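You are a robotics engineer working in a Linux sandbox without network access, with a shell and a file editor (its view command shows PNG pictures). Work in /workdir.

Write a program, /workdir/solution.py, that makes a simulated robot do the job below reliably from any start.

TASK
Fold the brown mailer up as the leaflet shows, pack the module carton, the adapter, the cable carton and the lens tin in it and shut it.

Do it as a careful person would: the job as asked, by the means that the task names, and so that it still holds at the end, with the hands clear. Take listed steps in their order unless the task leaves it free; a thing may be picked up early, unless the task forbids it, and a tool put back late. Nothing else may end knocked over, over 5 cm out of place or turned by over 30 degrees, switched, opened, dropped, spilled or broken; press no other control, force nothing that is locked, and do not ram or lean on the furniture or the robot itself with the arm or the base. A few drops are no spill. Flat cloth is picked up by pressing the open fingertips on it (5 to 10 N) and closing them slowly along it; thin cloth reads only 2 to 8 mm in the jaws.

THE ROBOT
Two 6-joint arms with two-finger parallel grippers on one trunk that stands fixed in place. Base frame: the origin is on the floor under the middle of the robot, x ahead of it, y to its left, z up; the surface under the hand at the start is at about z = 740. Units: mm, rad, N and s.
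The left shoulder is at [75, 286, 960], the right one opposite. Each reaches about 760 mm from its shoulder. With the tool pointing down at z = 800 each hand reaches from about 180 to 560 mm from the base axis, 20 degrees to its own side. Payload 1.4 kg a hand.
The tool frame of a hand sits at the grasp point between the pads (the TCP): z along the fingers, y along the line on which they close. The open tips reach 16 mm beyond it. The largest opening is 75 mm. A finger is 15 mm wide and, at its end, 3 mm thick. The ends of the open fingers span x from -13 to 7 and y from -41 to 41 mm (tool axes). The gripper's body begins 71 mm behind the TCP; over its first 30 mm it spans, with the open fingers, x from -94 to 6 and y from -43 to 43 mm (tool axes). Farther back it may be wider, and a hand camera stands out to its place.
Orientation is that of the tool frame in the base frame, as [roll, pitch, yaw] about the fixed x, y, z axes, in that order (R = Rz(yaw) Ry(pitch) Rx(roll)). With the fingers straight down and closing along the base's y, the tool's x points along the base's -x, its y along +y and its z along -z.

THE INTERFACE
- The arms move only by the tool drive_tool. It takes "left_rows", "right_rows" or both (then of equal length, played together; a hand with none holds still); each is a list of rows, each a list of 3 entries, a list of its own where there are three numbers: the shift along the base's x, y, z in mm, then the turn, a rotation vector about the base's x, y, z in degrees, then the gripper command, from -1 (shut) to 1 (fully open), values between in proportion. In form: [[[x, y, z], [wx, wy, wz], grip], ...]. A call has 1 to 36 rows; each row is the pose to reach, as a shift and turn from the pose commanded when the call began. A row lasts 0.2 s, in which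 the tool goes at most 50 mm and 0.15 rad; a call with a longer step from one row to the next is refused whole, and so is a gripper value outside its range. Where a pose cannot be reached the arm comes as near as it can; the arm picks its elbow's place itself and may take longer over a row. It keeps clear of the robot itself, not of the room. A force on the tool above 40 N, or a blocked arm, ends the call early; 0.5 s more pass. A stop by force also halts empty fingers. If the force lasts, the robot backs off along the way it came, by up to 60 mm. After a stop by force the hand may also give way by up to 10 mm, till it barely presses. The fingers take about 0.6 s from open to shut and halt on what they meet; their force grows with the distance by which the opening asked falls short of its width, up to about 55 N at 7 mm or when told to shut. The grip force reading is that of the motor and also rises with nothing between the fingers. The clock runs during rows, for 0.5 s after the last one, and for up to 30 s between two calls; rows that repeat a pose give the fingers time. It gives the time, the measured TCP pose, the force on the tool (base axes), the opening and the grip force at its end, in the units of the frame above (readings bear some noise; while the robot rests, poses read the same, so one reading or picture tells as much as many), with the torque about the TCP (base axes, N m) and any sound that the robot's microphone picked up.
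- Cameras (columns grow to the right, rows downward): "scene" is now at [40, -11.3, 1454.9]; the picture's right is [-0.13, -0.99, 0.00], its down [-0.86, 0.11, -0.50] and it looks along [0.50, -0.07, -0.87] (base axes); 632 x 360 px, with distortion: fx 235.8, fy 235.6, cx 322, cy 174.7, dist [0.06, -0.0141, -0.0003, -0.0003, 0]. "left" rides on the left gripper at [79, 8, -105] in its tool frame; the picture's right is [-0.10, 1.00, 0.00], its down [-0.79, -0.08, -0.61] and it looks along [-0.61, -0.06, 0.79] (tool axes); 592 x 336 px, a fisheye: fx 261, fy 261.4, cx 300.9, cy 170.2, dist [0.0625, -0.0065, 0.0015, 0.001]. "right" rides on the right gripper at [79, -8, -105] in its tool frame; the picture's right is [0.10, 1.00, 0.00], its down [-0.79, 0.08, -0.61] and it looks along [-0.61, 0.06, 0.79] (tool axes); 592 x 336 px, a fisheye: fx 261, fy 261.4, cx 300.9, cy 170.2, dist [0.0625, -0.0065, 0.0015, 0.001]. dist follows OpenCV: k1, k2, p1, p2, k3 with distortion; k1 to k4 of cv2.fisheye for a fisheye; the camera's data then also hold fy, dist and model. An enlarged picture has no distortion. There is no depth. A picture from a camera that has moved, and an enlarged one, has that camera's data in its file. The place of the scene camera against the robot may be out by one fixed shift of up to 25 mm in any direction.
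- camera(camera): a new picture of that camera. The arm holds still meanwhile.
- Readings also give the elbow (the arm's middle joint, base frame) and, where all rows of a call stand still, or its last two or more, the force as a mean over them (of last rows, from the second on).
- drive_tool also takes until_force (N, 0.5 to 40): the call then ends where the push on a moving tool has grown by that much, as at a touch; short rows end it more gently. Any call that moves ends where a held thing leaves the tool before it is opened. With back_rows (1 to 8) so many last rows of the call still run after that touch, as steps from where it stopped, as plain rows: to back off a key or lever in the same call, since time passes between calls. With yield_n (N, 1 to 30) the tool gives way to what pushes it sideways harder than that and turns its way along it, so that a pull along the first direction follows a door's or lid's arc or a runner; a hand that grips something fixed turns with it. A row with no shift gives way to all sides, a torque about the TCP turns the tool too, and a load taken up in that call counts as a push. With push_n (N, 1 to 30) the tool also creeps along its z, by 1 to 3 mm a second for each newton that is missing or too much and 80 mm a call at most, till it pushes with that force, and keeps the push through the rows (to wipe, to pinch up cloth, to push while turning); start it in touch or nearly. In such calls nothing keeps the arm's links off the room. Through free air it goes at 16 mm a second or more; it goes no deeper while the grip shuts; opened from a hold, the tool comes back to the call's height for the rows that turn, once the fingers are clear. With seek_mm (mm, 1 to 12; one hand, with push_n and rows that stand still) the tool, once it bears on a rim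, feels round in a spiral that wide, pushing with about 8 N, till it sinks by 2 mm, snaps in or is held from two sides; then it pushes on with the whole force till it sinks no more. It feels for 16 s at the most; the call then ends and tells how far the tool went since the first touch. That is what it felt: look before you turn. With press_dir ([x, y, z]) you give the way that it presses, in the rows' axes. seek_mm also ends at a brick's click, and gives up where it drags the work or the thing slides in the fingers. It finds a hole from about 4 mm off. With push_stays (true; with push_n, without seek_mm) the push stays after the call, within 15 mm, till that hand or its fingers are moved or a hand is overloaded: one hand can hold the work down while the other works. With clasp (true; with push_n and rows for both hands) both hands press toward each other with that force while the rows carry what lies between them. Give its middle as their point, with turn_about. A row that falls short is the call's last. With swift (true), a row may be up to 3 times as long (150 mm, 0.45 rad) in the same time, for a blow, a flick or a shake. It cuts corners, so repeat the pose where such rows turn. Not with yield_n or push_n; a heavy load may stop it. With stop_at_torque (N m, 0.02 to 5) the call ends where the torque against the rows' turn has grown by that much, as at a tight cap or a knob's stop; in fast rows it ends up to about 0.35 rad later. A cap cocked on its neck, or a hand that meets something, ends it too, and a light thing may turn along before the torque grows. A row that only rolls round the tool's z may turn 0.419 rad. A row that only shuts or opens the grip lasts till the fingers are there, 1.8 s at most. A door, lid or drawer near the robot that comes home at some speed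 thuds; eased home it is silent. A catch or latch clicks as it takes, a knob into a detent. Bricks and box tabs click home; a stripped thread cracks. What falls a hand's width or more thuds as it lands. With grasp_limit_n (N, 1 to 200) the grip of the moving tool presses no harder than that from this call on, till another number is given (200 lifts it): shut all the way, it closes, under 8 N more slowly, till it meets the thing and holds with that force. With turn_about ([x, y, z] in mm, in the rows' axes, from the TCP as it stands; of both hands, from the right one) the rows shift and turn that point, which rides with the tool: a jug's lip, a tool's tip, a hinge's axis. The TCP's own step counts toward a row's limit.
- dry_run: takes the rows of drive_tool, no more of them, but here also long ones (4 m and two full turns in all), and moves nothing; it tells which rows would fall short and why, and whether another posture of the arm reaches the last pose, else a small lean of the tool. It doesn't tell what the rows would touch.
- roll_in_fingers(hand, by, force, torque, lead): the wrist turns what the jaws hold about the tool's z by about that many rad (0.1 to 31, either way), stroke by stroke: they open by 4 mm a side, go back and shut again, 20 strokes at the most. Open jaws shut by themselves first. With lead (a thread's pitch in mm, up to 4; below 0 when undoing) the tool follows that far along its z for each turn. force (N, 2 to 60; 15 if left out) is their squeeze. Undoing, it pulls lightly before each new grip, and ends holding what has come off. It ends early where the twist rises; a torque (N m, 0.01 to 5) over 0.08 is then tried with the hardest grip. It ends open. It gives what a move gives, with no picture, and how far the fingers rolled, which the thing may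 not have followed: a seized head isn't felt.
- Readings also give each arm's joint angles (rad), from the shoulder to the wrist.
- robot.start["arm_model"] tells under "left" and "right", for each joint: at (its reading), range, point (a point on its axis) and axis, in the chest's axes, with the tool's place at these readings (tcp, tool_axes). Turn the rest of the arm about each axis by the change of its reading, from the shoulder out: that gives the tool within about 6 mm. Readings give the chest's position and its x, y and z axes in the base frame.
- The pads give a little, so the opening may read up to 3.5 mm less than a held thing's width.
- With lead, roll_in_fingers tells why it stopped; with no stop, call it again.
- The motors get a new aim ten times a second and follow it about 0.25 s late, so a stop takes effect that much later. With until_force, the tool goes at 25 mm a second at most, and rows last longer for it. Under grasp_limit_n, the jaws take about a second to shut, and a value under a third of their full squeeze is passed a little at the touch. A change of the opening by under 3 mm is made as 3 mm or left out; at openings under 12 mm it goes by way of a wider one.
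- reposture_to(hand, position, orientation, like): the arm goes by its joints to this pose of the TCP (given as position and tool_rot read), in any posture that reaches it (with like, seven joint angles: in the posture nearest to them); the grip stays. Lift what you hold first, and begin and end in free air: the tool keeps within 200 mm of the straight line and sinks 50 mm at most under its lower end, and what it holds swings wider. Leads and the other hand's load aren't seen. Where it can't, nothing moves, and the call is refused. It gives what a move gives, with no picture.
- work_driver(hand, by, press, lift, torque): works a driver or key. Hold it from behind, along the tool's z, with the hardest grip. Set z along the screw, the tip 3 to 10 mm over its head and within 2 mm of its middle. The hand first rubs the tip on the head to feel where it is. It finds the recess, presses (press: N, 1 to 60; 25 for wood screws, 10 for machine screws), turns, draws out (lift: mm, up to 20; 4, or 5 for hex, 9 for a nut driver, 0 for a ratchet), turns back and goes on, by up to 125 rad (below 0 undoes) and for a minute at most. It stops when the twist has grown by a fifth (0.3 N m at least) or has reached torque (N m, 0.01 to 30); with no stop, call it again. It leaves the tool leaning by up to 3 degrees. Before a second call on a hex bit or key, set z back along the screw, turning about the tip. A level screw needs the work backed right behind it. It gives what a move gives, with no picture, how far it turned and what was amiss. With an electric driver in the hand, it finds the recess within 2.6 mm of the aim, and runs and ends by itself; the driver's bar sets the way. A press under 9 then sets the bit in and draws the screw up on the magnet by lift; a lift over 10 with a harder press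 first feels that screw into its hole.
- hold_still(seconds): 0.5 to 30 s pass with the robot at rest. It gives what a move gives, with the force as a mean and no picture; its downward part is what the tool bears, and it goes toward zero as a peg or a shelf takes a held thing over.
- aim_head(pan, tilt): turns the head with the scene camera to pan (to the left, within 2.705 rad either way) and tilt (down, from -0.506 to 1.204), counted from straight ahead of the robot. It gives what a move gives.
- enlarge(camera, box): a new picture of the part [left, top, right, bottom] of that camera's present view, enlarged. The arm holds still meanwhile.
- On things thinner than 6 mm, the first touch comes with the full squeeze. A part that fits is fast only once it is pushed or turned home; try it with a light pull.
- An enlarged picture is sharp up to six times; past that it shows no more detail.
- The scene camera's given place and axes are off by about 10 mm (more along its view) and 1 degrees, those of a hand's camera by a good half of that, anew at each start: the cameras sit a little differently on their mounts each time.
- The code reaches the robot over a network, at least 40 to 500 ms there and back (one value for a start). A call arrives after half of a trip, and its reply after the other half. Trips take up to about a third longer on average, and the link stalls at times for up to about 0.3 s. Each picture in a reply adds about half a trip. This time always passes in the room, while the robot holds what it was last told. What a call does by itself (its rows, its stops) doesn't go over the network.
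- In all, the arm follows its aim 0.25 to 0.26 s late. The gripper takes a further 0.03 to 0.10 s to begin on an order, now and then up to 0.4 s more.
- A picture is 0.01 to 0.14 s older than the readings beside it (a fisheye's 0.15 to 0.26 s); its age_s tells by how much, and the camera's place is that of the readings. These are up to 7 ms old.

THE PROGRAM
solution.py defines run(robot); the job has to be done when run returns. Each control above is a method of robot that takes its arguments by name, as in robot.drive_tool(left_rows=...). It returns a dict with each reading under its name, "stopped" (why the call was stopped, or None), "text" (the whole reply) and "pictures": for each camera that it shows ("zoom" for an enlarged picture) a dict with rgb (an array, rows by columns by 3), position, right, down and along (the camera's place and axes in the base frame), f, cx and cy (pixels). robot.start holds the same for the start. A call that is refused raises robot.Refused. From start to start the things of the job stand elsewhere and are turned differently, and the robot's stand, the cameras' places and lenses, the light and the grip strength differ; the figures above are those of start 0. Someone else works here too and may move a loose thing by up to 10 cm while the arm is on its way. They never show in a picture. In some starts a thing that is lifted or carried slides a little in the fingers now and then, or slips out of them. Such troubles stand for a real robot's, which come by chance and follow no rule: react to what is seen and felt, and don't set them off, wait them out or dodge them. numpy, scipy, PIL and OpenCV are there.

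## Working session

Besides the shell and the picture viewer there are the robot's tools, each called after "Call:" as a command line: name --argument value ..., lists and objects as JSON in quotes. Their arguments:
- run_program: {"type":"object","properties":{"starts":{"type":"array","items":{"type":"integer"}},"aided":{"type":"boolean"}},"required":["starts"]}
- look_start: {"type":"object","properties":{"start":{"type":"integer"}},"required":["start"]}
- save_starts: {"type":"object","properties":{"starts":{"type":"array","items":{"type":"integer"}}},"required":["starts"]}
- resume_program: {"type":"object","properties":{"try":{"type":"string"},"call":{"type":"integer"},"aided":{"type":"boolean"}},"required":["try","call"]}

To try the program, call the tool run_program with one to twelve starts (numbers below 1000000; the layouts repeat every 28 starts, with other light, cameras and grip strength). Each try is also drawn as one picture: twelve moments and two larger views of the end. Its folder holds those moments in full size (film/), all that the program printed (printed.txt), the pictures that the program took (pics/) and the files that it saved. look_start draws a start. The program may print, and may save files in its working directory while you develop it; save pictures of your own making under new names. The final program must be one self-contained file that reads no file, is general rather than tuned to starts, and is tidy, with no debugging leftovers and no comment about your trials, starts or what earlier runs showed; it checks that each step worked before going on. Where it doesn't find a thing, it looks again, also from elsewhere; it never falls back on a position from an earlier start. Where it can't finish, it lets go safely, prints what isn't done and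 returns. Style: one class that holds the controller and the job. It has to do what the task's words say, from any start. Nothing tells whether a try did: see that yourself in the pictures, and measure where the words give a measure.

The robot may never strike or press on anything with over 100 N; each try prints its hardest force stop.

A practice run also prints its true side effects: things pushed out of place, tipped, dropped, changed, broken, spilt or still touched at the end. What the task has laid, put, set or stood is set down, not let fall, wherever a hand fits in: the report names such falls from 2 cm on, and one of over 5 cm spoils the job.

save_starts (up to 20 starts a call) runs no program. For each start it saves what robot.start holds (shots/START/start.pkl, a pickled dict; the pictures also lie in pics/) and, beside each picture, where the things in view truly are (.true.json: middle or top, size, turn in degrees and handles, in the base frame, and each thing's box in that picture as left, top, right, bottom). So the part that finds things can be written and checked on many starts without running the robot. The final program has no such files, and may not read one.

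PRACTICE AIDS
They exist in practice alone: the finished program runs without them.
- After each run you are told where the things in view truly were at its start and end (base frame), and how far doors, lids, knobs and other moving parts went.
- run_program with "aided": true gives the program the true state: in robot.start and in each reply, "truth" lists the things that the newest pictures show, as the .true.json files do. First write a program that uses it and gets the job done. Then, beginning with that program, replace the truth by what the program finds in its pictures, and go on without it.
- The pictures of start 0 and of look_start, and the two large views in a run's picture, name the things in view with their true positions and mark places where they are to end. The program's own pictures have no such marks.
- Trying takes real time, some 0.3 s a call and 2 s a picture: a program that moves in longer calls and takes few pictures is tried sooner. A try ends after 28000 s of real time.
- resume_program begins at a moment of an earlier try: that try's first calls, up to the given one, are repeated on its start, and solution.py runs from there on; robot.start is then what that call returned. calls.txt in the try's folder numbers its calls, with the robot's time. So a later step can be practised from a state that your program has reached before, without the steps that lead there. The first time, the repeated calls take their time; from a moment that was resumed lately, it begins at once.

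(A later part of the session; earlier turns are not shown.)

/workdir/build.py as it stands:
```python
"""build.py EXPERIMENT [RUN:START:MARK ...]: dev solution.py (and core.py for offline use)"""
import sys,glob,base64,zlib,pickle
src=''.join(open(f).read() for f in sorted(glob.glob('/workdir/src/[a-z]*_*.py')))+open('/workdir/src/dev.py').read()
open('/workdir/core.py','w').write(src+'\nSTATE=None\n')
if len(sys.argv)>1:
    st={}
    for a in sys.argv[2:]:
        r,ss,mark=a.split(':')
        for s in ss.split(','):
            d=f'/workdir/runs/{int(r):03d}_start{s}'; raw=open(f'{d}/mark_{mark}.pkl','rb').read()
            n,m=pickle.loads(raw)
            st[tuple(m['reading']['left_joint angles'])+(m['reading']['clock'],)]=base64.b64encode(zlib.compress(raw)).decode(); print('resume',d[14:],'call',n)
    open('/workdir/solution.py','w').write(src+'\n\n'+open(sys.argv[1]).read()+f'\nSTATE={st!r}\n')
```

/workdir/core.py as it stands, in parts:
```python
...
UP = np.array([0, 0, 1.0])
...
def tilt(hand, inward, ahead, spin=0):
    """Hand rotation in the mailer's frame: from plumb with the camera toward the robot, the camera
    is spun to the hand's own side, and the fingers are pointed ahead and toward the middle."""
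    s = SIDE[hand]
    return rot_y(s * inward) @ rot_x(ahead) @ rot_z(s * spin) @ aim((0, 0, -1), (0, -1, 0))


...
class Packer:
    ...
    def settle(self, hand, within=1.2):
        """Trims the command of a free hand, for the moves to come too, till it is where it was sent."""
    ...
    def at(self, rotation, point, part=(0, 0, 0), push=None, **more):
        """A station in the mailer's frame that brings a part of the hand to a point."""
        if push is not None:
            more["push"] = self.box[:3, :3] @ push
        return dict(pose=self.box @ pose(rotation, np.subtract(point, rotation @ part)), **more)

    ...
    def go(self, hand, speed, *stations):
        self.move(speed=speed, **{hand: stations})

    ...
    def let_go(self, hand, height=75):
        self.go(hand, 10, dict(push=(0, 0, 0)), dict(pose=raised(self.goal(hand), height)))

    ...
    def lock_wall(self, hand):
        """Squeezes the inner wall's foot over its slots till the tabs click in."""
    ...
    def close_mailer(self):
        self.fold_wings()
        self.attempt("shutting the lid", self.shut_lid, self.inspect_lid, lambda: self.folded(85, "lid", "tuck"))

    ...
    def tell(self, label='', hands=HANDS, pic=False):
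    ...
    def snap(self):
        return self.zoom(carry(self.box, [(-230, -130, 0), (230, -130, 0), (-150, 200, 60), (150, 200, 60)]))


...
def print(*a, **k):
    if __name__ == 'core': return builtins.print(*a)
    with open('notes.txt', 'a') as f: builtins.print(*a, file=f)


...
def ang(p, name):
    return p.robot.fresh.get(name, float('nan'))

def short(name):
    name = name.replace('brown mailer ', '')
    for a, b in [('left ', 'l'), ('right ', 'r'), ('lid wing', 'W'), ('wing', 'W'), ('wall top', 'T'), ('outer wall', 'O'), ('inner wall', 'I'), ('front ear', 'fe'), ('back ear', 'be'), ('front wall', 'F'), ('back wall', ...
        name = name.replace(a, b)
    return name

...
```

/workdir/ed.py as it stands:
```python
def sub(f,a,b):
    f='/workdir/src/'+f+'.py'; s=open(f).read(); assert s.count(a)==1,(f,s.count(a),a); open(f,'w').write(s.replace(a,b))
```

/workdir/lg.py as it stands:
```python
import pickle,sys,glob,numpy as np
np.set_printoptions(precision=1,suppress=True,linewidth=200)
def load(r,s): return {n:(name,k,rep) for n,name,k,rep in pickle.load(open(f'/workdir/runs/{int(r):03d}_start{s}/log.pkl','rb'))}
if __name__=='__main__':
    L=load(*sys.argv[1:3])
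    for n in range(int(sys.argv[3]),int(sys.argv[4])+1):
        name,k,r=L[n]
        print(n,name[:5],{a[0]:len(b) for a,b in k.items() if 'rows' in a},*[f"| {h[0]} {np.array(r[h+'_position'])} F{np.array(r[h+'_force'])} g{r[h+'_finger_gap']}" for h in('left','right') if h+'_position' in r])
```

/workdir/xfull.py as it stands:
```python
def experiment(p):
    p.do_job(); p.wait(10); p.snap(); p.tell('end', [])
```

```bash
cd /workdir && cat src/a_head.py src/d_pack.py
```

```text
"""Folds a roll-end mailer from its flat blank, packs four things in it and shuts it.

Lengths are in mm and angles in degrees, but for joint angles and rotation vectors (rad).
A pose is a 4x4 matrix. A hand's pose is that of its fingertips. The mailer's frame has its
origin in the middle of the floor panel, u along the front wall, v toward the lid and w up.
"""
import re
from collections import namedtuple
from contextlib import suppress
from itertools import islice, product

import cv2
import numpy as np
from scipy.ndimage import center_of_mass, maximum_filter1d
from scipy.optimize import least_squares
from scipy.spatial.transform import Rotation

HANDS = ("left", "right")
SIDE = {"left": -1, "right": 1}
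OTHER = {"left": "right", "right": "left"}
JOINTS = [0, 1, 3, 4, 5, 6]
TIP = 16.0
TABLE = 740.0
LAG = np.radians([0.33, 0.45, 0.45, 0.45, 0.4, 0.35])     # a joint trails its command by this much
PLAY = 0.0022                                             # rad, in each gear
STIFFNESS = np.array([80.0, 80.0, 80.0, 10.0, 10.0, 10.0])  # N m / rad, of the motors
FLEX = np.array([0.69, 0.69, 0.69, 6.2, 6.2, 6.2]) / 1000   # rad / N m, of the gears
WEIGHTS = np.array([14.4, 9.6, 4.6, 3.9, 7.8])              # N, of the links from the upper arm out
OPENING = 76.0
WRIST = (-44, 0, -183)                                     # in the hand's frame
CARD = 3.0
UP = np.array([0, 0, 1.0])
FALLEN_SHORT = re.compile(r"(\w+) hand out of reach.*?row (\d+).*?short by ([\d.]+) mm and ([\d.]+)")

HALF_OUTLINE = [
    (0, -102.8), (5.5, -104.3), (9.5, -108.3), (11, -113.8), (95, -113.8), (95, -112.2),
    (121.6, -110.3), (146.3, -96.3), (146.3, -63), (142.8, -59.3), (142.8, -58), (156.2, -58),
    (156.2, -53.8), (218, -50.8), (218, -41), (220.8, -38.5), (220.8, -21), (218, -18.5),
    (218, 18.5), (220.8, 21), (220.8, 38.5), (218, 41), (218, 50.8), (156.2, 53.8), (156.2, 58),
    (142.8, 58), (142.8, 59.3), (146.3, 63), (146.3, 96.5), (121.6, 110.6), (95, 112.5),
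    (95, 114.7), (87.3, 114.7), (87.3, 117.3), (94.8, 118.4), (102.8, 122.2), (110.6, 128.2),
    (120.2, 138.6), (127.4, 148.8), (135.6, 163.4), (135.6, 200.6), (87.3, 217.8), (87.3, 224.2),
    (82.3, 224.2), (82.3, 254), (80.6, 263), (76, 270), (69.6, 274.4), (61, 276.2)]
OUTLINE = np.array(HALF_OUTLINE + [(-u, v) for u, v in HALF_OUTLINE[:0:-1]], float)
STANDING = {"front wall": (74, 100), "back wall": (70, 100)}  # their folds till the sides are locked
BLANK_MIDDLE, BLANK_RADIUS = np.array([0, 56.0, 0]), 145.0

# Where the hands look at the blank from: inward, ahead and spin as in tilt(), then u, v and w.
SURVEY = [(40, -10, -60, 200, -70, 80), (0, -10, 0, 130, -50, 100), (-10, 10, 110, 180, -110, 80),
          (60, -10, 80, 160, 10, 80), (60, -10, 30, 120, 60, 90), (50, 40, -20, 130, -10, 90),
          (10, 60, -10, 130, 30, 80), (20, 70, 80, 180, 80, 170)]

Arm = namedtuple("Arm", "at limits points axes tip")
View = namedtuple("View", "rgb pose focal centre dist model")
Crease = namedtuple("Crease", "origin out up")
Panel = namedtuple("Panel", "parent crease corners sides rim along")
Thing = namedtuple("Thing", "size paint round hand berth")
Body = namedtuple("Body", "size round place")
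Grasp = namedtuple("Grasp", "frame tip width")
Push = namedtuple("Push", "landing bearing length shift turn")

MAT = np.float32([0.77, 1, 0.8])  # the mat's colour in a picture without a cast
# Colours as logarithms of red and of blue over green, less those of the mat.
PAINTS = {"mat": (0, 0), "card": (0.44, -0.12), "white": (0.25, 0.18), "blue": (-0.18, 0.58),
          "yellow": (0.38, -0.8), "green": (-0.26, -0.18), "red": (1.0, 0.1)}
DARK, HIDDEN = len(PAINTS), len(PAINTS) + 1
THINGS = {"module carton": Thing((42, 66, 24), "white", False, "left", (-34, 26)),
          "adapter": Thing((40, 58, 18), "blue", False, "left", (-27, -21)),
          "cable carton": Thing((38, 58, 17), "yellow", False, "right", (36, 27)),
          "lens tin": Thing((38, 38, 20), "green", True, "right", (36, -19))}

# Where the hands come near the table while they fold, in the mailer's frame.
HALF_ELBOW_ROOM = [(320, -170), (320, -75), (262, -75), (262, 130), (160, 130), (160, 290)]
MAP_CORNER, MAP_SIZE, MAP_STEP = np.array([150, -650]), (700, 1300), 2.5


class Trouble(Exception):
    """A step cannot be done."""


# ---------------------------------------------------------------- poses

def turn(vector):
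    return cv2.Rodrigues(np.asarray(vector, float))[0]


def turn_vector(rotation):
    return Rotation.from_matrix(rotation).as_rotvec()


def rot_x(degrees):
    return turn([np.radians(degrees), 0, 0])


def rot_y(degrees):
    return turn([0, np.radians(degrees), 0])


def rot_z(degrees):
    return turn([0, 0, np.radians(degrees)])


def pose(rotation=np.eye(3), at=(0, 0, 0)):
    matrix = np.eye(4)
    matrix[:3, :3], matrix[:3, 3] = rotation, at
    return matrix


def invert(matrix):
    return pose(matrix[:3, :3].T, -matrix[:3, :3].T @ matrix[:3, 3])


def carry(matrix, points):
    return np.asarray(points, float) @ matrix[:3, :3].T + matrix[:3, 3]


def nudge(six):
    return pose(turn(six[3:6]), six[:3])


def slide(u, v, degrees):
    return pose(rot_z(degrees), (u, v, 0))


def gap_between(start, end):
    """Shift and rotation vector that lead from one pose to another."""
    return end[:3, 3] - start[:3, 3], turn_vector(end[:3, :3] @ start[:3, :3].T)


def blend(start, end, share):
    shift, spin = gap_between(start, end)
    return pose(turn(spin * share) @ start[:3, :3], start[:3, 3] + shift * share)


def span(start, end):
    """How many rows it takes the robot at least to move a hand from one pose to another."""
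    shift, spin = gap_between(backed(start, TIP), backed(end, TIP))
    return max(np.linalg.norm(shift) / 46, np.linalg.norm(spin) / 0.14)


def squared(matrix):
    left, _, right = np.linalg.svd(matrix)
    return left @ right


def unit(vector):
    vector = np.asarray(vector, float)
    return vector / (np.linalg.norm(vector, axis=-1, keepdims=True) + 1e-12)


def heading(matrix):
    return np.degrees(np.arctan2(matrix[1, 0], matrix[0, 0]))


def level(matrix):
    """The nearest pose of a card that lies on the table."""
    return pose(rot_z(heading(matrix)), (*matrix[:2, 3], TABLE + CARD / 2))


def wrap(degrees):
    return (degrees + 180) % 360 - 180


def aim(along, camera_side):
    """Hand rotation with the fingers along one direction and the camera toward another."""
    z = unit(along)
    y = unit(np.cross(z, camera_side))
    return np.column_stack([np.cross(y, z), y, z])


def lean(degrees, toward, camera_side=None):
    """Hand rotation with the fingers off plumb, pointing to a bearing counted from v toward -u.
    The camera is level with the fingers on the robot's side, if no other side is given."""
    if camera_side is None:
        camera_side = rot_z(toward) @ (-np.sign(toward), 0, 0)
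    return aim(rot_z(toward) @ rot_x(degrees) @ (0, 0, -1), camera_side)


def tilt(hand, inward, ahead, spin=0):
    """Hand rotation in the mailer's frame: from plumb with the camera toward the robot, the camera
    is spun to the hand's own side, and the fingers are pointed ahead and toward the middle."""
    s = SIDE[hand]
    return rot_y(s * inward) @ rot_x(ahead) @ rot_z(s * spin) @ aim((0, 0, -1), (0, -1, 0))


def swung(crease, degrees):
    """Direction from a crease along its panel at that fold, and the way the panel moves there."""
    c, s = np.cos(np.radians(degrees)), np.sin(np.radians(degrees))
    out, up = np.array(crease.out, float), np.array(crease.up, float)
    return c * out + s * up, c * up - s * out


def grip_for(gap):
    return min(1, 2 * gap / OPENING - 1)


def backed(tip, distance):
    return tip @ pose(at=(0, 0, -distance))


def raised(place, height):
    return pose(at=(0, 0, height)) @ place


def hand_points(gap):
    """Points all over the fingers, the gripper's body and the camera, in the hand's frame."""
    sections = [(0, 6, 3), (12, 16, 4.5), (21, 24, 6), (32, 34, 9), (41, 44, 12), (52, 56, 16), (68, 94, 22)]
    fingers = [(x, side * (gap / 2 + y), -z) for z, width, thickness in sections
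               for x in np.linspace(-width, 6, 2 + width // 14) for y in (0, thickness) for side in (1, -1)]
    body = [(x, y, -z) for x in range(-94, 7, 20) for y in np.linspace(-43, 43, 6) for z in (82, 111)]
    camera = [(x, y, -z) for x in (75, 97) for y in (-20, 0, 20) for z in (122, 146)]
    return np.array(fingers + body + camera)


def tip_corner(rotation, direction):
    """The point of the shut fingers' end that is foremost in a direction, in the hand's frame."""
    return np.clip(5 * np.asarray(direction, float) @ rotation, -1, 1) * (6, 3, 0)


def pad_tip(rotation, grip, side):
    """The end of the pad of that finger which is on the given side, in the hand's frame."""
    return np.array([0, np.sign(rotation[:, 1] @ side) * (grip + 1) * OPENING / 4, 0])


# ---------------------------------------------------------------- arms

def make_arm(model, chest):
    tool = pose(squared(np.array(model["tool_axes"]).T), np.add(model["tcp"], chest))
    return Arm(np.array(model["at"])[JOINTS], np.array(model["range"])[JOINTS],
               np.array(model["point"])[JOINTS] + chest, unit(np.array(model["axis"])[JOINTS]),
               tool @ pose(at=(0, 0, TIP)))


def chain(arm, angles):
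    """Fingertip pose, and a point on and the direction of each joint's axis."""
    link, points, axes = np.eye(4), np.empty((6, 3)), np.empty((6, 3))
    for i in range(6):
        points[i], axes[i] = carry(link, arm.points[i]), link[:3, :3] @ arm.axes[i]
        rotation = turn(arm.axes[i] * (angles[i] - arm.at[i]))
        link = link @ pose(rotation, arm.points[i] - rotation @ arm.points[i])
    return link @ arm.tip, points, axes


def forward(arm, angles):
    return chain(arm, angles)[0]


def jacobian(arm, angles):
    tip, points, axes = chain(arm, angles)
    return tip, np.vstack([np.cross(axes, tip[:3, 3] - points).T, axes.T])


def sag(arm, angles):
    """How far the links' weight turns each joint beyond its motor."""
    tip, points, axes = chain(arm, angles)
    centres = np.vstack([(points[1:4] + points[2:5]) / 2, carry(tip, [WRIST, (-38, 0, -129)])])
    borne = np.triu(np.ones((6, 5)), -1) * WEIGHTS
    lever = (borne @ centres - borne.sum(1)[:, None] * points) / 1000
    torque = axes[:, 1] * lever[:, 0] - axes[:, 0] * lever[:, 1]
    return FLEX * torque + PLAY * np.tanh(torque / 0.06)


def digging(arm, angles, way):
    """How many newtons a drag of one newton adds to the push of a fingertip that slides this way on the table."""
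    jac = jacobian(arm, angles)[1][:3]
    give = jac / STIFFNESS @ jac[2]
    return way @ give / give[2]


def corrected(arm, errors):
    """The arm with its joints' zeros and the seat of its base put right."""
    middle = pose(at=(400, 0, 800))
    seat = middle @ nudge(errors[6:12]) @ invert(middle)
    return Arm(arm.at - errors[:6], arm.limits, carry(seat, arm.points), arm.axes @ seat[:3, :3].T,
               seat @ arm.tip)


def joint_room(arm, margin):
    """The joints' ranges less a margin; the elbow stays a little bent."""
    low, high = arm.limits[:, 0] + margin, arm.limits[:, 1] - margin
    low[2] = 0.3 + margin
    return low, high


def inverse(arm, goal, angles, margin=0.03):
    """Joint angles near the given ones that reach the goal, or None."""
    weight = np.array([1, 1, 1, 200, 200, 200.0])
    low, high = joint_room(arm, margin)
    for _ in range(40):
        tip, jac = jacobian(arm, angles)
        error = np.concatenate(gap_between(tip, goal)) * weight
        if np.abs(error).max() < 0.05:
            return angles
        jac = jac * weight[:, None]
        step = np.linalg.solve(jac.T @ jac + 25 * np.eye(6), jac.T @ error)
        angles = np.clip(angles + step * min(1, 0.4 / np.abs(step).max()), low, high)
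    return None


def nearly(arm, goal, angles, margin=0.03):
    """Joint angles that bring the fingertips to the goal with the hand up to 12 degrees off, or None."""
    room = joint_room(arm, margin)
    fit = least_squares(lambda x: np.concatenate(gap_between(forward(arm, x), goal)) * (1, 1, 1, 20, 20, 20),
                        np.clip(angles, *room), bounds=room, max_nfev=30)
    return fit.x if np.linalg.norm(fit.fun[:3]) < 1 and np.linalg.norm(fit.fun[3:]) < 4.2 else None


# ---------------------------------------------------------------- pictures

def make_view(picture):
    axes = squared(np.array([picture["right"], picture["down"], picture["along"]], float).T)
    return View(picture["rgb"], pose(axes, picture["position"]),
                np.array([picture["f"], picture.get("fy", picture["f"])]),
                np.array([picture["cx"], picture["cy"]]), picture.get("dist"), picture.get("model"))


def project(view, points, camera=None):
    """Pixels of points in the base frame."""
    local = carry(invert(view.pose if camera is None else camera), points)
    k = view.dist
    if view.model == "fisheye":
        radius = np.hypot(local[..., 0], local[..., 1]) + 1e-9
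        t = np.arctan2(radius, local[..., 2])
        bent = t * (1 + t**2 * (k[0] + t**2 * (k[1] + t**2 * (k[2] + t**2 * k[3]))))
        flat = local[..., :2] * (bent / radius)[..., None]
    else:
        flat = local[..., :2] / np.maximum(local[..., 2:], 1e-3)
        if view.model:
            r2 = np.minimum((flat**2).sum(-1, keepdims=True), 4)
            flat = flat * (1 + k[0] * r2 + k[1] * r2**2 + k[4] * r2**3)
    return flat * view.focal + view.centre


def sample(image, pixels):
    pixels = np.clip(pixels, -1e4, 1e4).astype(np.float32)
    return cv2.remap(image, pixels[..., 0], pixels[..., 1], cv2.INTER_LINEAR)


def top_view(view, corner, size, step, height):
    """The picture laid on a level plane; rows run along x and columns along y."""
    x, y = np.meshgrid(np.arange(0, size[0], step), np.arange(0, size[1], step), indexing="ij")
    grid = np.stack([x + corner[0], y + corner[1], np.full(x.shape, height)], -1)
    return sample(view.rgb, project(view, grid))


def white_balance(rgb, otherwise):
    """The gains that give the mat its usual colour, if enough of it is in sight."""
    ratios = np.float32(rgb) / np.maximum(rgb[..., 1:2], 1)
    mat = (ratios.sum(-1) < 2.75) & (ratios[..., 0] < 1) & (ratios[..., 2] > 0.55) & (rgb[..., 1] > 70)
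    return MAT / np.median(ratios[mat], axis=0) if mat.mean() > 0.06 else otherwise


def card_map(rgb):
    """+1 on brown card, -1 on the green mat, 0 elsewhere."""
    r, g, b = np.moveaxis(rgb.astype(np.float32), -1, 0)
    total = r + g + b + 30
    brown = (((r - g) / total > 0.015) | (r > 252)) & ((g - b) / total > 0.02) & (b > 0.35 * r) & (total > 150)
    green = ((g - r) / total > 0.03) & (g > b) & (total > 110)
    return brown.astype(np.float32) - green


def outline_marks(polygon, step=5.0):
    """Points along an anticlockwise outline, with its direction and outward normal there."""
    points, along = [], []
    for start, end in zip(polygon, np.roll(polygon, -1, 0)):
< truncated lines 366-514 >
... cv2.morphologyEx(1 - mat, cv2.MORPH_OPEN, disc(5))) * foreign
        tall = cv2.morphologyEx(tall * foreign, cv2.MORPH_CLOSE, disc(5))
        self.clutter = np.maximum(14 * low, 80 * cv2.morphologyEx(tall, cv2.MORPH_OPEN, disc(14)))
        self.bare = 1 - low
        self.bare[:cells((self.edge + 10, 0))[0]] = 0

    def heights(self, but=None, box=None, folds=None):
        """How high the table is built up, cell by cell."""
        heights = patch() if self.clutter is None else self.clutter.copy()
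        solids = [np.vstack(body_corners(body)) for name, body in self.things.items() if name != but]
        if self.box is not None:
            poses = panel_poses(self.box if box is None else box, self.folds if folds is None else folds)
            solids += [carry(poses[name], panel.corners) for name, panel in PANELS.items()]
        for points in solids:
            top = np.uint8(np.clip(points[:, 2].max() - TABLE, 0, 255))
            heights = np.maximum(heights, top * patch(cv2.convexHull(np.float32(points[:, :2]))[:, 0]))
        return widened(heights, 5)

    # ------------------------------------------------------------ taking and setting down

    def strain(self, hand, heights, tip, width):
        """How awkward it is to come down to a thing with the fingertips there; None if it cannot be done.
        A nearly straight arm is unsteady, so it is left to grasps that lean far out."""
        poses, bend = [tip, raised(tip, 35), raised(tip, 70)], 0.6 if tip[2, 2] < -0.69 else 0
        room = min(headroom(heights, place, min(OPENING, width + 24)) for place in poses)
        if room < 0.5 or min(map(self.off_wall, poses)) < 0:
            return None
        postures = []
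        for place in poses:
            postures.append(self.posture(hand, place))
            if postures[-1] is None or postures[-1][2] < bend or np.abs(postures[-1] - postures[0]).max() > 1:
                return None
        return abs(postures[0][5]) + 0.3 * abs(postures[0][4] - np.pi / 2)

    def grasps(self, hand, heights, body, bearings, leans):
        """The grasps that can be made, lean by lean and the easiest first."""
        for degrees, skew, short in leans:
            turns = range(0, 360, 20) if body.round else map(sum, product(bearings, {skew, -skew}))
            grasps = [grasp_on(body, bearing, degrees, short / (1 + body.round)) for bearing in turns]
            strains = [self.strain(hand, heights, grasp.frame @ grasp.tip, grasp.width) for grasp in grasps]
            for _, _, index in sorted((grasp.width > 50, strain, index) for index, (grasp, strain)
                                      in enumerate(zip(grasps, strains)) if strain is not None):
                yield grasps[index]

    def packing_grasp(self, name, body, heights):
        """A grasp with which the thing can be set on its berth, or None."""
        thing = THINGS[name]
        bearings, leans = ((90, 270), (8, 18, 0, 26)) if thing.berth[1] > 0 else ((0, 180), (22, 26))
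        return next(self.grasps(thing.hand, heights, body, bearings, [(degrees, 0, 0) for degrees in leans]), None)

    def follow(self, name, hand):
        """How far a thing has shifted (mm or degrees) as a hand's camera shows it, and its body, if it is in sight."""
        before = self.things[name]
        body = self.spot(name, before, hand)
        if body is None or (body.size != before.size).any():
            return np.inf, body
        change = invert(before.place) @ body.place
        angle = 0 if body.round else (heading(change) + 90) % 180 - 90
        place = before.place @ slide(*change[:2, 3], angle)
        return max(np.linalg.norm(change[:2, 3]), abs(angle)), body._replace(place=place)

    def lay_down(self, name):
        """Tips a thing that has come to stand on its end onto its face again."""
        hand, body, heights = THINGS[name].hand, self.things[name], self.heights(name)
        for degrees, bearing, spin in product((0, 25, -25), (0, 180), (0, 180, 90, 270)):
            frame, rotation = body.place @ slide(0, 0, bearing), rot_y(-degrees) @ rot_z(spin) @ aim(-UP, (-1, 0, 0))
            start, end = (frame @ pose(rotation, (x, 0, body.size[2] - 12)) for x in (-35, 25))
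            if all(self.strain(hand, heights, place, 0) is not None for place in (start, end)):
                self.come(hand, dict(pose=raised(start, 35), grip=-1), dict(pose=start))
                self.go(hand, 4, dict(pose=end))
                self.things[name] = Body(np.array(THINGS[name].size), False, frame @ slide(40, 0, 90))
                return self.let_go(hand, 35)
        raise Trouble(f"the hand cannot get at the {name}")

    def reach_for(self, name, choose):
        """Brings the open fingers close over a thing. Gives the grasp and its pose in the thing's frame.
        Where the last look from close by is at odds with the one from higher up, that is taken again."""
        hand, again = THINGS[name].hand, False
        for _ in range(5):
            if self.things[name].size[2] > 50:
                self.lay_down(name)
            grasp = choose(self.things[name])
            if grasp is None:
                break
            hold, wide = invert(self.things[name].place) @ grasp.frame @ grasp.tip, grip_for(grasp.width + 24)
            way = self.route(hand, raised(self.things[name].place @ hold, 70), self.heights())
            self.move(speed=40, **{hand: [dict(station, grip=wide, rows=1) for station in way] + [dict(rows=2)]})
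            shift, body = self.follow(name, hand)
            if body is None:
                raise Trouble(f"the {name} is no longer where it was")
            self.things[name] = body
            if shift < 11:
                self.go(hand, 20, dict(pose=raised(body.place @ hold, 35)))
                self.settle(hand, 2.5)
                near, body = (0, body) if again and shift < 4 else self.follow(name, hand)
                if near < 6:
                    self.things[name] = body
                    return grasp, hold
            again = shift < 11
        raise Trouble(f"the hand cannot get at the {name}")

    def take(self, name, choose):
        """Lifts a thing by the grasp that `choose` gives for it."""
        hand = THINGS[name].hand
        grasp, hold = self.reach_for(name, choose)
        tip = self.things[name].place @ hold
        self.move(speed=8, **{hand: [dict(pose=tip), dict(rows=1)]})
        self.note('   down', gap_between(tip, self.actual(hand))[0], [x['centre'] for x in self.robot.truth or [] if x['name'] == name])
        if self.actual(hand)[2, 3] > tip[2, 3] + 6:
            raise Trouble(f"the fingers do not get down beside the {name}")
        self.move(squeeze=25, **{hand: [dict(grip=-1, rows=1), dict(rows=6)]})
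        self.check_hold(name, grasp)
        self.move(speed=10, **{hand: [dict(pose=raised(tip, 35))]})
        self.check_hold(name, grasp)
        return grasp

    def check_hold(self, name, grasp):
        gap = self.reading[THINGS[name].hand + "_finger_gap"]
        self.note('   holds', gap, grasp.width)
        if not -7 < gap - grasp.width < 12:
            raise Trouble(f"the {name} is not well between the fingers")

    def set_down(self, name, grasp, tip, play, shove=(0, 0, 0)):
        """Lowers a thing till it bears, shoves it along, opens the fingers by some play and lifts them off."""
        hand = THINGS[name].hand
        height = self.goal(hand)[2, 3] - tip[2, 3]
        self.settle(hand, 2.2)
        self.check_hold(name, grasp)
        self.move(speed=10, **{hand: [dict(pose=blend(tip, self.goal(hand), 0.3))]})
        self.move(speed=5, **{hand: [dict(pose=tip), dict(pose=pose(at=shove) @ tip, push=(0, 0, -1), rows=2)]})
        gap = max(self.reading[hand + "_finger_gap"], grasp.width - 3) + play
        self.move(squeeze=200, **{hand: [dict(grip=grip_for(gap), rows=1), dict(rows=3)]})
        self.move(speed=12, **{hand: [dict(pose=raised(tip, height), push=(0, 0, 0))]})

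    # ------------------------------------------------------------ making room

    def plan_move(self, name, body, banned, tray):
        """A grasp, and a frame to bring it to off the banned cells, from where the thing can be
        packed if any such place is free."""
        hand = THINGS[name].hand
        heights, later = self.heights(name), self.heights(name, *tray)
        free = cv2.erode(self.bare * (1 - banned) * (np.maximum(heights, later) == 0), disc(18))
        base = self.true[hand].points[0, :2]
        places = np.array([(x, y) for x in range(280, 680, 15) for y in range(-550, 551, 15)])
        places = places[free[tuple(cells(places).T)] > 0]
        room = cv2.distanceTransform(free, cv2.DIST_L2, 3)[tuple(cells(places).T)] * MAP_STEP
        reach = np.linalg.norm(places - base, axis=1)
        cost = (0.3 * np.linalg.norm(places - body.place[:2, 3], axis=1) + np.maximum(np.abs(reach - 420), 50)
                - 4 * np.minimum(room, 40))
        places = places[np.argsort(cost)][np.sort(cost) < np.inf][:400]
        leans = [(10, 0, 0), (25, 0, 0), (35, 0, 0), (44, 0, 0), (44, 0, 10), (44, 20, 8), (48, 0, 14), (48, 20, 12),
                 (52, 0, 15), (52, 20, 13)]
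        spare = None
        for grasp in islice(self.grasps(hand, heights, body, (90, 270, 0, 180), leans), 3):
            for place in places[np.linalg.norm(places - base, axis=1) < 620][:120:2]:
                outward = np.degrees(np.arctan2(*(place - base)[::-1]))
                for bearing in outward + np.array([0, 45, -45, 80, -80]):
                    frame = pose(rot_z(bearing), (*place, TABLE))
                    moved = body._replace(place=frame @ invert(grasp.frame) @ body.place)
                    if (widened(patch(body_corners(moved)[0]), 6) * (banned | 1 - self.bare | (heights > 0))).any():
                        continue
                    if self.strain(hand, heights, frame @ grasp.tip, grasp.width) is None:
                        continue
                    if self.packing_grasp(name, moved, later) is not None:
                        return grasp, frame
                    spare = spare or (grasp, frame)
        return spare

    def move_thing(self, name, banned, tray):
        """Sets a thing down somewhere else on the table."""
        hand, plan = THINGS[name].hand, []

        def choose(body):
            plan[:] = self.plan_move(name, body, banned, tray) or [None]
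            return plan[0]

        grasp, frame = self.take(name, choose), plan[1]
        self.note('move', name, 'to', frame[:2, 3], heading(frame))
        tip = frame @ grasp.tip
        self.move(speed=30, **{hand: self.route(hand, raised(tip, 35), self.heights(name))})
        self.set_down(name, grasp, tip, 20)
        self.things[name] = self.things[name]._replace(place=frame @ invert(grasp.frame) @ self.things[name].place)

    def in_the_way(self, banned):
        return [name for name, body in self.things.items()
                if name not in self.packed and (patch(body_corners(body)[0]) * banned).any()]

    def move_off(self, names, banned):
        """Moves things off the banned cells, to where they can be packed from."""
        for name in names:
            self.guarded(f"moving the {name}", lambda: self.move_thing(name, banned, (self.home, TRAY)))
        self.survey()

    def elbow_room(self):
        return patch(flat(self.home, both_sides(HALF_ELBOW_ROOM)))

    def clear_workplace(self):
        self.survey()
        for _ in range(6):
            astray = self.in_the_way(self.elbow_room())
            if not astray:
                return
            self.move_off(astray, self.elbow_room())
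        raise Trouble("there is no room to fold the mailer")

    # ------------------------------------------------------------ packing

    def inside(self, points, margin=0):
        """Whether these points lie within the walls of the folded tray, by a margin along u and v."""
        return len(self.locked) == 2 and (np.abs(carry(invert(self.box), points)[..., :2]) + margin < (90, 55)).all()

    def stowed(self, body):
        """Whether a thing lies in the mailer, clear of where the lid, its wings and the tuck flap go."""
        foot = body_corners(body)[0]
        return self.inside(foot, (6, -3)) and carry(invert(self.box), foot)[:, 1].min() > -48 and body.size[2] < 50

    def draw_back(self, name):
        """Presses lightly on a thing that lies too near the front wall and draws it away from there."""
        hand, body = THINGS[name].hand, self.things[name]
        rotation, u = tilt(hand, 9, 26), np.clip(carry(invert(self.box), body.place[:3, 3])[0], -55, 55)
        self.come(hand, self.at(rotation, (u, -50, 125), grip=-1))
        self.hold(hand, rotation, (u, -27), 4, body.size[2])
        self.go(hand, 4, self.at(rotation, (0.85 * u, -15, body.size[2] + 3.5), push=(0, 2, -4)), dict(rows=2))
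        self.let_go(hand, 50)

    def pack(self, name):
        def choose(body):
            return self.packing_grasp(name, body, self.heights(name))

        body = self.things[name]
        if self.inside(body.place[:3, 3]) and carry(invert(self.box), body.place[:3, 3])[1] < -15 and body.size[2] < 50:
            self.draw_back(name)
        elif choose(body) is None:
            near = widened(patch(flat(self.box, both_sides([(150, -90), (150, 90)]))), 60)
            self.move_thing(name, near, (self.box, self.folds))
        else:
            self.bring_in(name, self.take(name, choose))

    def bring_in(self, name, grasp):
        """Carries a thing round the lid and over the wall and sets it on its berth."""
        thing, hand = THINGS[name], THINGS[name].hand
        frame = self.box @ berth_frame(thing, grasp.width)
        tip = frame @ grasp.tip
        shove = 7 * (thing.berth[1] < 0) * self.box[:3, 1]
        over = pose(at=74 * frame[:3, 2] - shove) @ tip
        beside, rise = (pose(tip[:3, :3], carry(self.box, (SIDE[hand] * u, -25, w))) for u, w in [(235, 42), (150, 82)])
        self.move(speed=30, **{hand: self.route(hand, beside, self.heights(name))})
        self.check_hold(name, grasp)
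        self.move(speed=20, **{hand: [dict(pose=rise), dict(pose=over)]})
        self.set_down(name, grasp, tip, 13, shove)
        self.things[name] = self.things[name]._replace(place=self.box @ raised(slide(*thing.berth, 90), CARD / 2))

    def check_packed(self, name):
        """Looks where a thing has got to, and finds all of them anew if that is not in the mailer."""
        self.inspect({"lid": (-20, 30)})
        body = self.spot(name, self.things[name]) if self.inside(self.things[name].place[:3, 3]) else None
        if body is None:
            self.survey()
        else:
            self.things[name] = body
        self.note('packed?', name, carry(invert(self.box), self.things[name].place[:3, 3]), heading(invert(self.box) @ self.things[name].place))
        if self.stowed(self.things[name]):
            self.packed.append(name)
```

```bash
cd /workdir && cat > tl.py <<'EOF'
import sys
from lg import load
from core import short
keys=sys.argv[3].split(',')
L=load(*sys.argv[1:3]); last={}
a=int(sys.argv[4]) if len(sys.argv)>4 else 0
for n,(name,k,r) in L.items():
    if n<a: continue
    d={short(x['name']):x['now'] for x in r.get('truth',[]) if 'now' in x}
    ch={k:d[k] for k in keys if k in d and abs(d[k]-last.get(k,-999))>1.0}
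    if ch: print(n,f"{r.get('clock',0):.0f}s",' '.join(f'{k}={v:.0f}' for k,v in ch.items()),end='; '); last.update(ch)
print()
EOF
ls -d runs/094_start* | tr '\n' ' '; grep "MARK\|seat" runs/096_start119/notes.txt | cut -c1-120; python3 tl.py 96 119 lT,rT,lW,rW 230
```

```text
runs/094_start106 runs/094_start111 runs/094_start112 runs/094_start113 runs/094_start114 runs/094_start115 runs/094_start116 runs/094_start5011 runs/094_start5023 runs/094_start5027 runs/094_start5031 runs/094_start5049 MARK ready call 138 clock 173.0
MARK raising_the_front_wall call 172 clock 257.5
MARK raising_the_back_wall call 185 clock 303.2
MARK folding_the_right_ears call 201 clock 350.6
MARK folding_the_left_ears call 217 clock 398.3
MARK caged_left call 252 clock 483.4
[257] seat: B=87 F=88 lI=95 lT=84 | l at[-93,-11,59] err[0,0,-1] F[0,2,13]
MARK rolling_the_left_wall call 265 clock 505.5
MARK caged_right call 297 clock 580.7
[302] seat: rI=97 rT=82 | r at[92,-8,60] err[-1,2,0] F[1,0,10]
MARK rolling_the_right_wall call 310 clock 602.3
MARK packing_the_module_carton call 341 clock 646.2
MARK packing_the_adapter call 358 clock 678.2
MARK packing_the_cable_carton call 400 clock 749.1
MARK packing_the_lens_tin call 417 clock 778.8
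MARK folding_the_left_wing call 431 clock 813.3
MARK folding_the_right_wing call 446 clock 849.0
MARK shutting_the_lid call 490 clock 932.9
230 433s lT=0; 231 436s lT=35; 232 441s lT=122; 233 445s lT=123; 234 447s lT=77; 235 449s lT=69 lW=0; 237 453s lT=64; 238 456s lT=37; 240 462s lT=59; 242 466s lT=81; 243 468s lT=90; 244 470s lT=71; 245 472s lT=88; 246 474s lT=92; 247 475s lT=94; 248 477s lT=97; 249 479s lT=78; 251 482s lT=70; 254 487s lT=74; 255 491s lT=80; 257 494s lT=84 lW=-1; 260 500s rW=1; 261 504s rT=0; 273 527s rT=6; 277 536s rT=47; 278 541s rT=114; 280 547s rT=73; 281 548s rT=64; 283 553s rT=62; 284 556s rT=33; 286 562s rT=54; 288 566s rT=75; 289 568s rT=86; 290 570s rT=67; 291 571s rT=84; 292 573s rT=100; 295 578s rT=92; 296 580s rT=73; 298 582s rT=69; 299 584s rT=76; 300 587s rT=80; 302 591s rT=82; 303 592s rW=-1; 423 799s lW=172; 425 805s lW=99; 435 823s lT=89; 436 826s lT=90; 438 835s lT=92 rW=172; 440 841s rW=99; 
```

```bash
cd /workdir && cat > x.py <<'EOF'
def experiment(p):
    hand='right'; s=1
    p.lock_wall(hand); p.tell('locked',[hand])
    for u,inward,force,wait in [(92,5,14,0.5),(91,20,14,0.5),(91,20,18,0.5),(91,20,18,4),(91,20,22,0.5)]:
        rotation = tilt(hand, inward, 15)
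        p.go(hand, 12, p.at(rotation, (s * u, -10, 80), grip=-1)); p.settle(hand,1.5)
        p.go(hand, 5, p.at(rotation, (s * u, -10, 60)), dict(push=-force * UP))
        p.wait(wait)
        p.tell(f'seat {u} {inward} {force} {wait} rT={ang(p,"rT")}', [hand])
        p.let_go(hand, 30); p.wait(2)
        p.tell(f'   free rT={ang(p,"rT")} rI={ang(p,"rI")}', [hand])
EOF
python3 build.py x.py 96:119:caged_right
```

```text
resume 096_start119 call 297
```

Call:
resume_program --try "096_start119" --call 297 --aided true

```text
start 119: the program ran to its end; ended at 652 s after 41 calls; force stops 0; side effects: sample box is still touched; picture: runs/098_start119/film.png
truly, at the start (base frame, mm): brown mailer middle [457.0, -149.0, 741.0], turned -82.0 degrees; module carton middle [434.0, 144.0, 752.0], turned 95.0 degrees; brown mailer inside top [461.0, -148.0, 743.0], turned -82.0 degrees; adapter middle [546.0, 165.0, 749.0], turned -14.0 degrees; cable carton middle [726.0, -362.0, 748.0], turned -165.0 degrees; lens tin middle [604.0, -345.0, 750.0], turned -71.0 degrees; brown mailer right front ear middle [390.0, -279.0, 741.0], turned to -0.0 degrees (shut 90.0, open 0.0); brown mailer right outer wall middle [474.0, -275.0, 741.0], turned to -0.0 degrees (shut 90.0, open 0.0); brown mailer right wall top middle [479.0, -307.0, 741.0], turned to 0.0 degrees (shut 90.0, open 0.0); brown mailer front wall middle [372.0, -161.0, 741.0], turned to 0.0 degrees (shut 90.0, open 0.0); brown mailer right inner wall middle [483.0, -338.0, 741.0], turned to 0.0 degrees (shut 90.0, open 0.0); brown mailer right back ear middle [557.0, -256.0, 741.0], turned to 0.0 degrees (shut 90.0, open 0.0); power lead middle [455.0, 452.0, 742.0]; power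 lead middle [455.0, 357.0, 742.0]; brown mailer back wall middle [542.0, -137.0, 741.0], turned to -0.0 degrees (shut 90.0, open 0.0); brown mailer left front ear middle [357.0, -42.0, 741.0], turned to -0.0 degrees (shut 90.0, open 0.0)
truly, at the end (base frame, mm): brown mailer middle [420.0, -7.0, 741.0], turned -89.0 degrees; module carton middle [577.0, 271.0, 752.0], turned 42.0 degrees; brown mailer inside top [424.0, -7.0, 743.0], turned -89.0 degrees; adapter middle [467.0, 287.0, 749.0], turned -92.0 degrees; cable carton middle [726.0, -362.0, 748.0], turned -165.0 degrees; lens tin middle [604.0, -345.0, 750.0], turned -71.0 degrees; brown mailer front wall middle [363.0, -9.0, 770.0], turned to 89.5 degrees (shut 90.0, open 0.0); brown mailer right wall top middle [422.0, -103.0, 800.0], turned to 89.3 degrees (shut 90.0, open 0.0); brown mailer left inner wall middle [418.0, 84.0, 772.0], turned to 94.4 degrees (shut 90.0, open 0.0); brown mailer left front ear middle [386.0, 87.0, 769.0], turned to 89.5 degrees (shut 90.0, open 0.0); brown mailer right lid wing middle [480.0, -114.0, 855.0], turned to -1.4 degrees (shut 90.0, open 0.0); brown mailer left outer wall middle [418.0, 91.0, 771.0], turned to 89.5 degrees (shut 90.0, open 0.0); brown mailer back wall middle [477.0, -6.0, 771.0], turned to 89.2 degrees (shut 90.0, open 0.0); brown mailer right inner wall middle [422.0, -99.0, 771.0], turned to 90.0 degrees (shut 90.0, open 0.0); brown mailer right outer wall middle [422.0, -106.0, 771.0], turned to 89.5 degrees (shut 90.0, open 0.0); brown mailer left wall top middle [418.0, 88.0, 800.0], turned to 84.9 degrees (shut 90.0, open 0.0)
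truly, parts that move: brown mailer right front ear turns from 90 (shut) to 0 (open) degrees: -0 at the start, -14.1 to 148.6 on the way, 89.5 at the end; brown mailer right outer wall turns from 90 (shut) to 0 (open) degrees: -0 at the start, -0 to 90.4 on the way, 89.5 at the end; brown mailer right wall top turns from 90 (shut) to 0 (open) degrees: 0 at the start, 0 to 113.8 on the way, 89.3 at the end; brown mailer front wall turns from 90 (shut) to 0 (open) degrees: 0 at the start, -0.1 to 141.6 on the way, 89.5 at the end; brown mailer right inner wall turns from 90 (shut) to 0 (open) degrees: 0 at the start, -1 to 108.1 on the way, 90 at the end; brown mailer right back ear turns from 90 (shut) to 0 (open) degrees: 0 at the start, -7.1 to 156 on the way, 89.5 at the end; brown mailer back wall turns from 90 (shut) to 0 (open) degrees: -0 at the start, -0 to 145.4 on the way, 89.2 at the end; brown mailer left front ear turns from 90 (shut) to 0 (open) degrees: -0 at the start, -14.1 to 148.5 on the way, 89.5 at the end
real time 68 cpu 1
```

```bash
cd /workdir && cut -c1-170 runs/098_start119/notes.txt; grep -h -B3 -A1 "seat:" runs/094_start*/notes.txt | grep -c "click"; grep -h "SOUND\|squeeze\|seat:" runs/094_start11[12]/notes.txt | cut -c1-130
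```

```text
[298] cage 13.7 5.2: rI=108 rT=69 | r at[93,-26,4] err[-3,0,0] F[2,0,1]
[299] squeeze 11.8 18.6: rI=105 rT=76 | r at[95,-27,3] err[-1,-1,1] F[5,-1,5]
[300] SOUND heard: click, click
[302] seat: rI=96 rT=83 | r at[93,-9,60] err[0,2,0] F[1,-1,10]
[303] locked:  | r at[95,-13,104] err[2,-3,-1] F[2,-6,-3]
[308] seat 92 5 14 0.5 rT=89.2: F=89 rI=91 rT=89 | r at[92,-6,58] err[0,4,-2] F[-1,2,14]
[310]    free rT=89.2 rI=90.2:  | r at[92,-10,91] err[0,0,1] F[1,0,-1]
[314] seat 91 20 14 0.5 rT=89.2: rW=-4 | r at[95,0,58] err[4,10,-2] F[0,-1,13]
[316]    free rT=89.2 rI=90.1: rW=-1 | r at[92,-7,90] err[1,3,1] F[0,0,-2]
[321] seat 91 20 18 0.5 rT=89.2: rW=-3 | r at[97,-2,57] err[6,8,-3] F[0,-1,18]
[323]    free rT=89.2 rI=90.1: rW=-1 box[420,-7,741] -89 t0 | r at[93,-7,91] err[2,3,1] F[0,0,-2]
[328] seat 91 20 18 4 rT=89.2: rW=-3 | r at[98,-1,57] err[7,9,-3] F[-1,0,17]
[330]    free rT=89.2 rI=90.1: rW=-1 | r at[93,-5,93] err[2,5,3] F[-1,0,-1]
[336] seat 91 20 22 0.5 rT=89.3:  | r at[96,-3,57] err[5,7,-3] F[0,-3,20]
[338]    free rT=89.3 rI=90.0:  | r at[91,-8,93] err[0,2,3] F[0,0,0]
24
[221] squeeze 12.0 18.6: lT=72 | l at[-96,-26,3] err[1,0,1] F[-8,-2,6]
[222] SOUND heard: click, click
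[224] seat: B=86 F=88 lI=97 lT=82 lbe=90 lfe=90 | l at[-95,-7,60] err[-2,3,0] F[0,1,11]
[267] SOUND heard: click, click
[267] squeeze 12.5 19.0: rI=101 rT=80 | r at[95,-25,3] err[-1,1,2] F[8,-2,6]
[270] seat: rI=97 rT=82 | r at[92,-9,60] err[-1,1,0] F[0,-1,10]
[313] squeeze 13.0 20.4: lI=105 lT=76 | l at[-95,-25,3] err[1,1,1] F[-8,-3,6]
[314] SOUND heard: click, click
[316] seat: F=88 lI=98 lT=81 lbe=90 lfe=90 | l at[-95,-12,60] err[-2,-2,0] F[1,2,12]
[358] SOUND heard: click, click
[358] squeeze 12.6 18.1: rI=101 rT=80 | r at[96,-25,3] err[-1,1,1] F[7,-2,5]
[361] seat: rI=99 | r at[95,-11,60] err[2,-1,0] F[1,-1,12]
```

```bash
cd /workdir && cat > e.py <<'EOF'
from ed import sub
sub('c_fold','''        self.go(hand, 12, self.at(rotation, (s * 93, -10, 80), grip=-1))
        self.go(hand, 5, self.at(rotation, (s * 93, -10, 60)), dict(push=-10 * UP))
''','''        self.go(hand, 12, self.at(rotation, (s * 92, -13, 80), grip=-1))
        self.settle(hand, 1.5)
        self.go(hand, 5, self.at(rotation, (s * 92, -13, 60)), dict(push=-14.5 * UP))
''')
sub('c_fold','''        """Squeezes the inner wall's foot over its slots till the tabs click in."""''','''        """Squeezes the inner wall's foot over its slots till the tabs click in, and presses them home from above."""''')
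sub('c_fold','''(180, 38, 0, (45, 58, 50), 4.5)]])
        self.wait(3)
''','''(180, 38, 0, (45, 58, 50), 4.5)]])
''')
EOF
python3 e.py; cat > x.py <<'EOF'
def experiment(p):
    p.close_mailer(); p.wait(10); p.snap(); p.tell('end', [])
EOF
python3 build.py x.py 96:119:packing_the_lens_tin
```

```text
resume 096_start119 call 417
```

Call:
resume_program --try "096_start119" --call 417 --aided true

```text
start 119: the program ran to its end; ended at 917 s after 66 calls; force stops 1, the hardest at 40 N; side effects: none; picture: runs/099_start119/film.png
truly, at the start (base frame, mm): brown mailer middle [457.0, -149.0, 741.0], turned -82.0 degrees; module carton middle [434.0, 144.0, 752.0], turned 95.0 degrees; brown mailer inside top [461.0, -148.0, 743.0], turned -82.0 degrees; adapter middle [546.0, 165.0, 749.0], turned -14.0 degrees; cable carton middle [726.0, -362.0, 748.0], turned -165.0 degrees; lens tin middle [604.0, -345.0, 750.0], turned -71.0 degrees; brown mailer right front ear middle [390.0, -279.0, 741.0], turned to -0.0 degrees (shut 90.0, open 0.0); brown mailer right outer wall middle [474.0, -275.0, 741.0], turned to -0.0 degrees (shut 90.0, open 0.0); brown mailer right wall top middle [479.0, -307.0, 741.0], turned to 0.0 degrees (shut 90.0, open 0.0); brown mailer front wall middle [372.0, -161.0, 741.0], turned to 0.0 degrees (shut 90.0, open 0.0); brown mailer right inner wall middle [483.0, -338.0, 741.0], turned to 0.0 degrees (shut 90.0, open 0.0); brown mailer right back ear middle [557.0, -256.0, 741.0], turned to 0.0 degrees (shut 90.0, open 0.0); power lead middle [455.0, 452.0, 742.0]; power lead middle [455.0, 357.0, 742.0]; brown mailer back wall middle [542.0, -137.0, 741.0], turned to -0.0 degrees (shut 90.0,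 open 0.0); brown mailer left front ear middle [357.0, -42.0, 741.0], turned to -0.0 degrees (shut 90.0, open 0.0)
truly, at the end (base frame, mm): brown mailer middle [416.0, -2.0, 741.0], turned -93.0 degrees; module carton middle [445.0, 33.0, 755.0], turned -3.0 degrees; brown mailer inside top [420.0, -2.0, 743.0], turned -93.0 degrees; adapter middle [336.0, 110.0, 749.0], turned -14.0 degrees; cable carton middle [415.0, -119.0, 769.0], turned -9.0 degrees; lens tin middle [604.0, -345.0, 750.0], turned -71.0 degrees; power lead middle [455.0, 357.0, 742.0]; power lead middle [455.0, 452.0, 742.0]; brown mailer right lid wing middle [465.0, -113.0, 855.0], turned to -1.0 degrees (shut 90.0, open 0.0); power plug middle [569.0, 382.0, 746.0], turned -90.0 degrees; power plug middle [569.0, 428.0, 746.0], turned -90.0 degrees; brown mailer left lid wing middle [476.0, 103.0, 855.0], turned to -0.4 degrees (shut 90.0, open 0.0); brown mailer left wall top middle [420.0, 93.0, 800.0], turned to 88.3 degrees (shut 90.0, open 0.0); power plug middle [569.0, 333.0, 746.0], turned -90.0 degrees; brown mailer right wall top middle [411.0, -97.0, 800.0], turned to 89.6 degrees (shut 90.0, open 0.0); brown mailer left front ear middle [388.0, 94.0, 770.0], turned to 89.5 degrees (shut 90.0, open 0.0)
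truly, parts that move: brown mailer right front ear turns from 90 (shut) to 0 (open) degrees: -0 at the start, -0 to 90.2 on the way, 89.5 at the end; brown mailer right outer wall turns from 90 (shut) to 0 (open) degrees: -0 at the start, -0 to 90.5 on the way, 89.5 at the end; brown mailer right wall top turns from 90 (shut) to 0 (open) degrees: 0 at the start, 0 to 89.6 on the way, 89.6 at the end; brown mailer front wall turns from 90 (shut) to 0 (open) degrees: 0 at the start, 0 to 90.5 on the way, 89 at the end; brown mailer right inner wall turns from 90 (shut) to 0 (open) degrees: 0 at the start, 0 to 108.2 on the way, 89.7 at the end; brown mailer right back ear turns from 90 (shut) to 0 (open) degrees: 0 at the start, 0 to 0 on the way, 0 at the end; brown mailer back wall turns from 90 (shut) to 0 (open) degrees: -0 at the start, -0 to 89.7 on the way, 89.7 at the end; brown mailer left front ear turns from 90 (shut) to 0 (open) degrees: -0 at the start, -0 to 90.2 on the way, 89.5 at the end
483 close_mailer fold_wings attempt <run_path>.Trouble: folding the left wing did not succeed in 5 tries
real time 118 cpu 18
```

```bash
cd /workdir && python3 build.py xfull.py
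```

```text
(no output)
```

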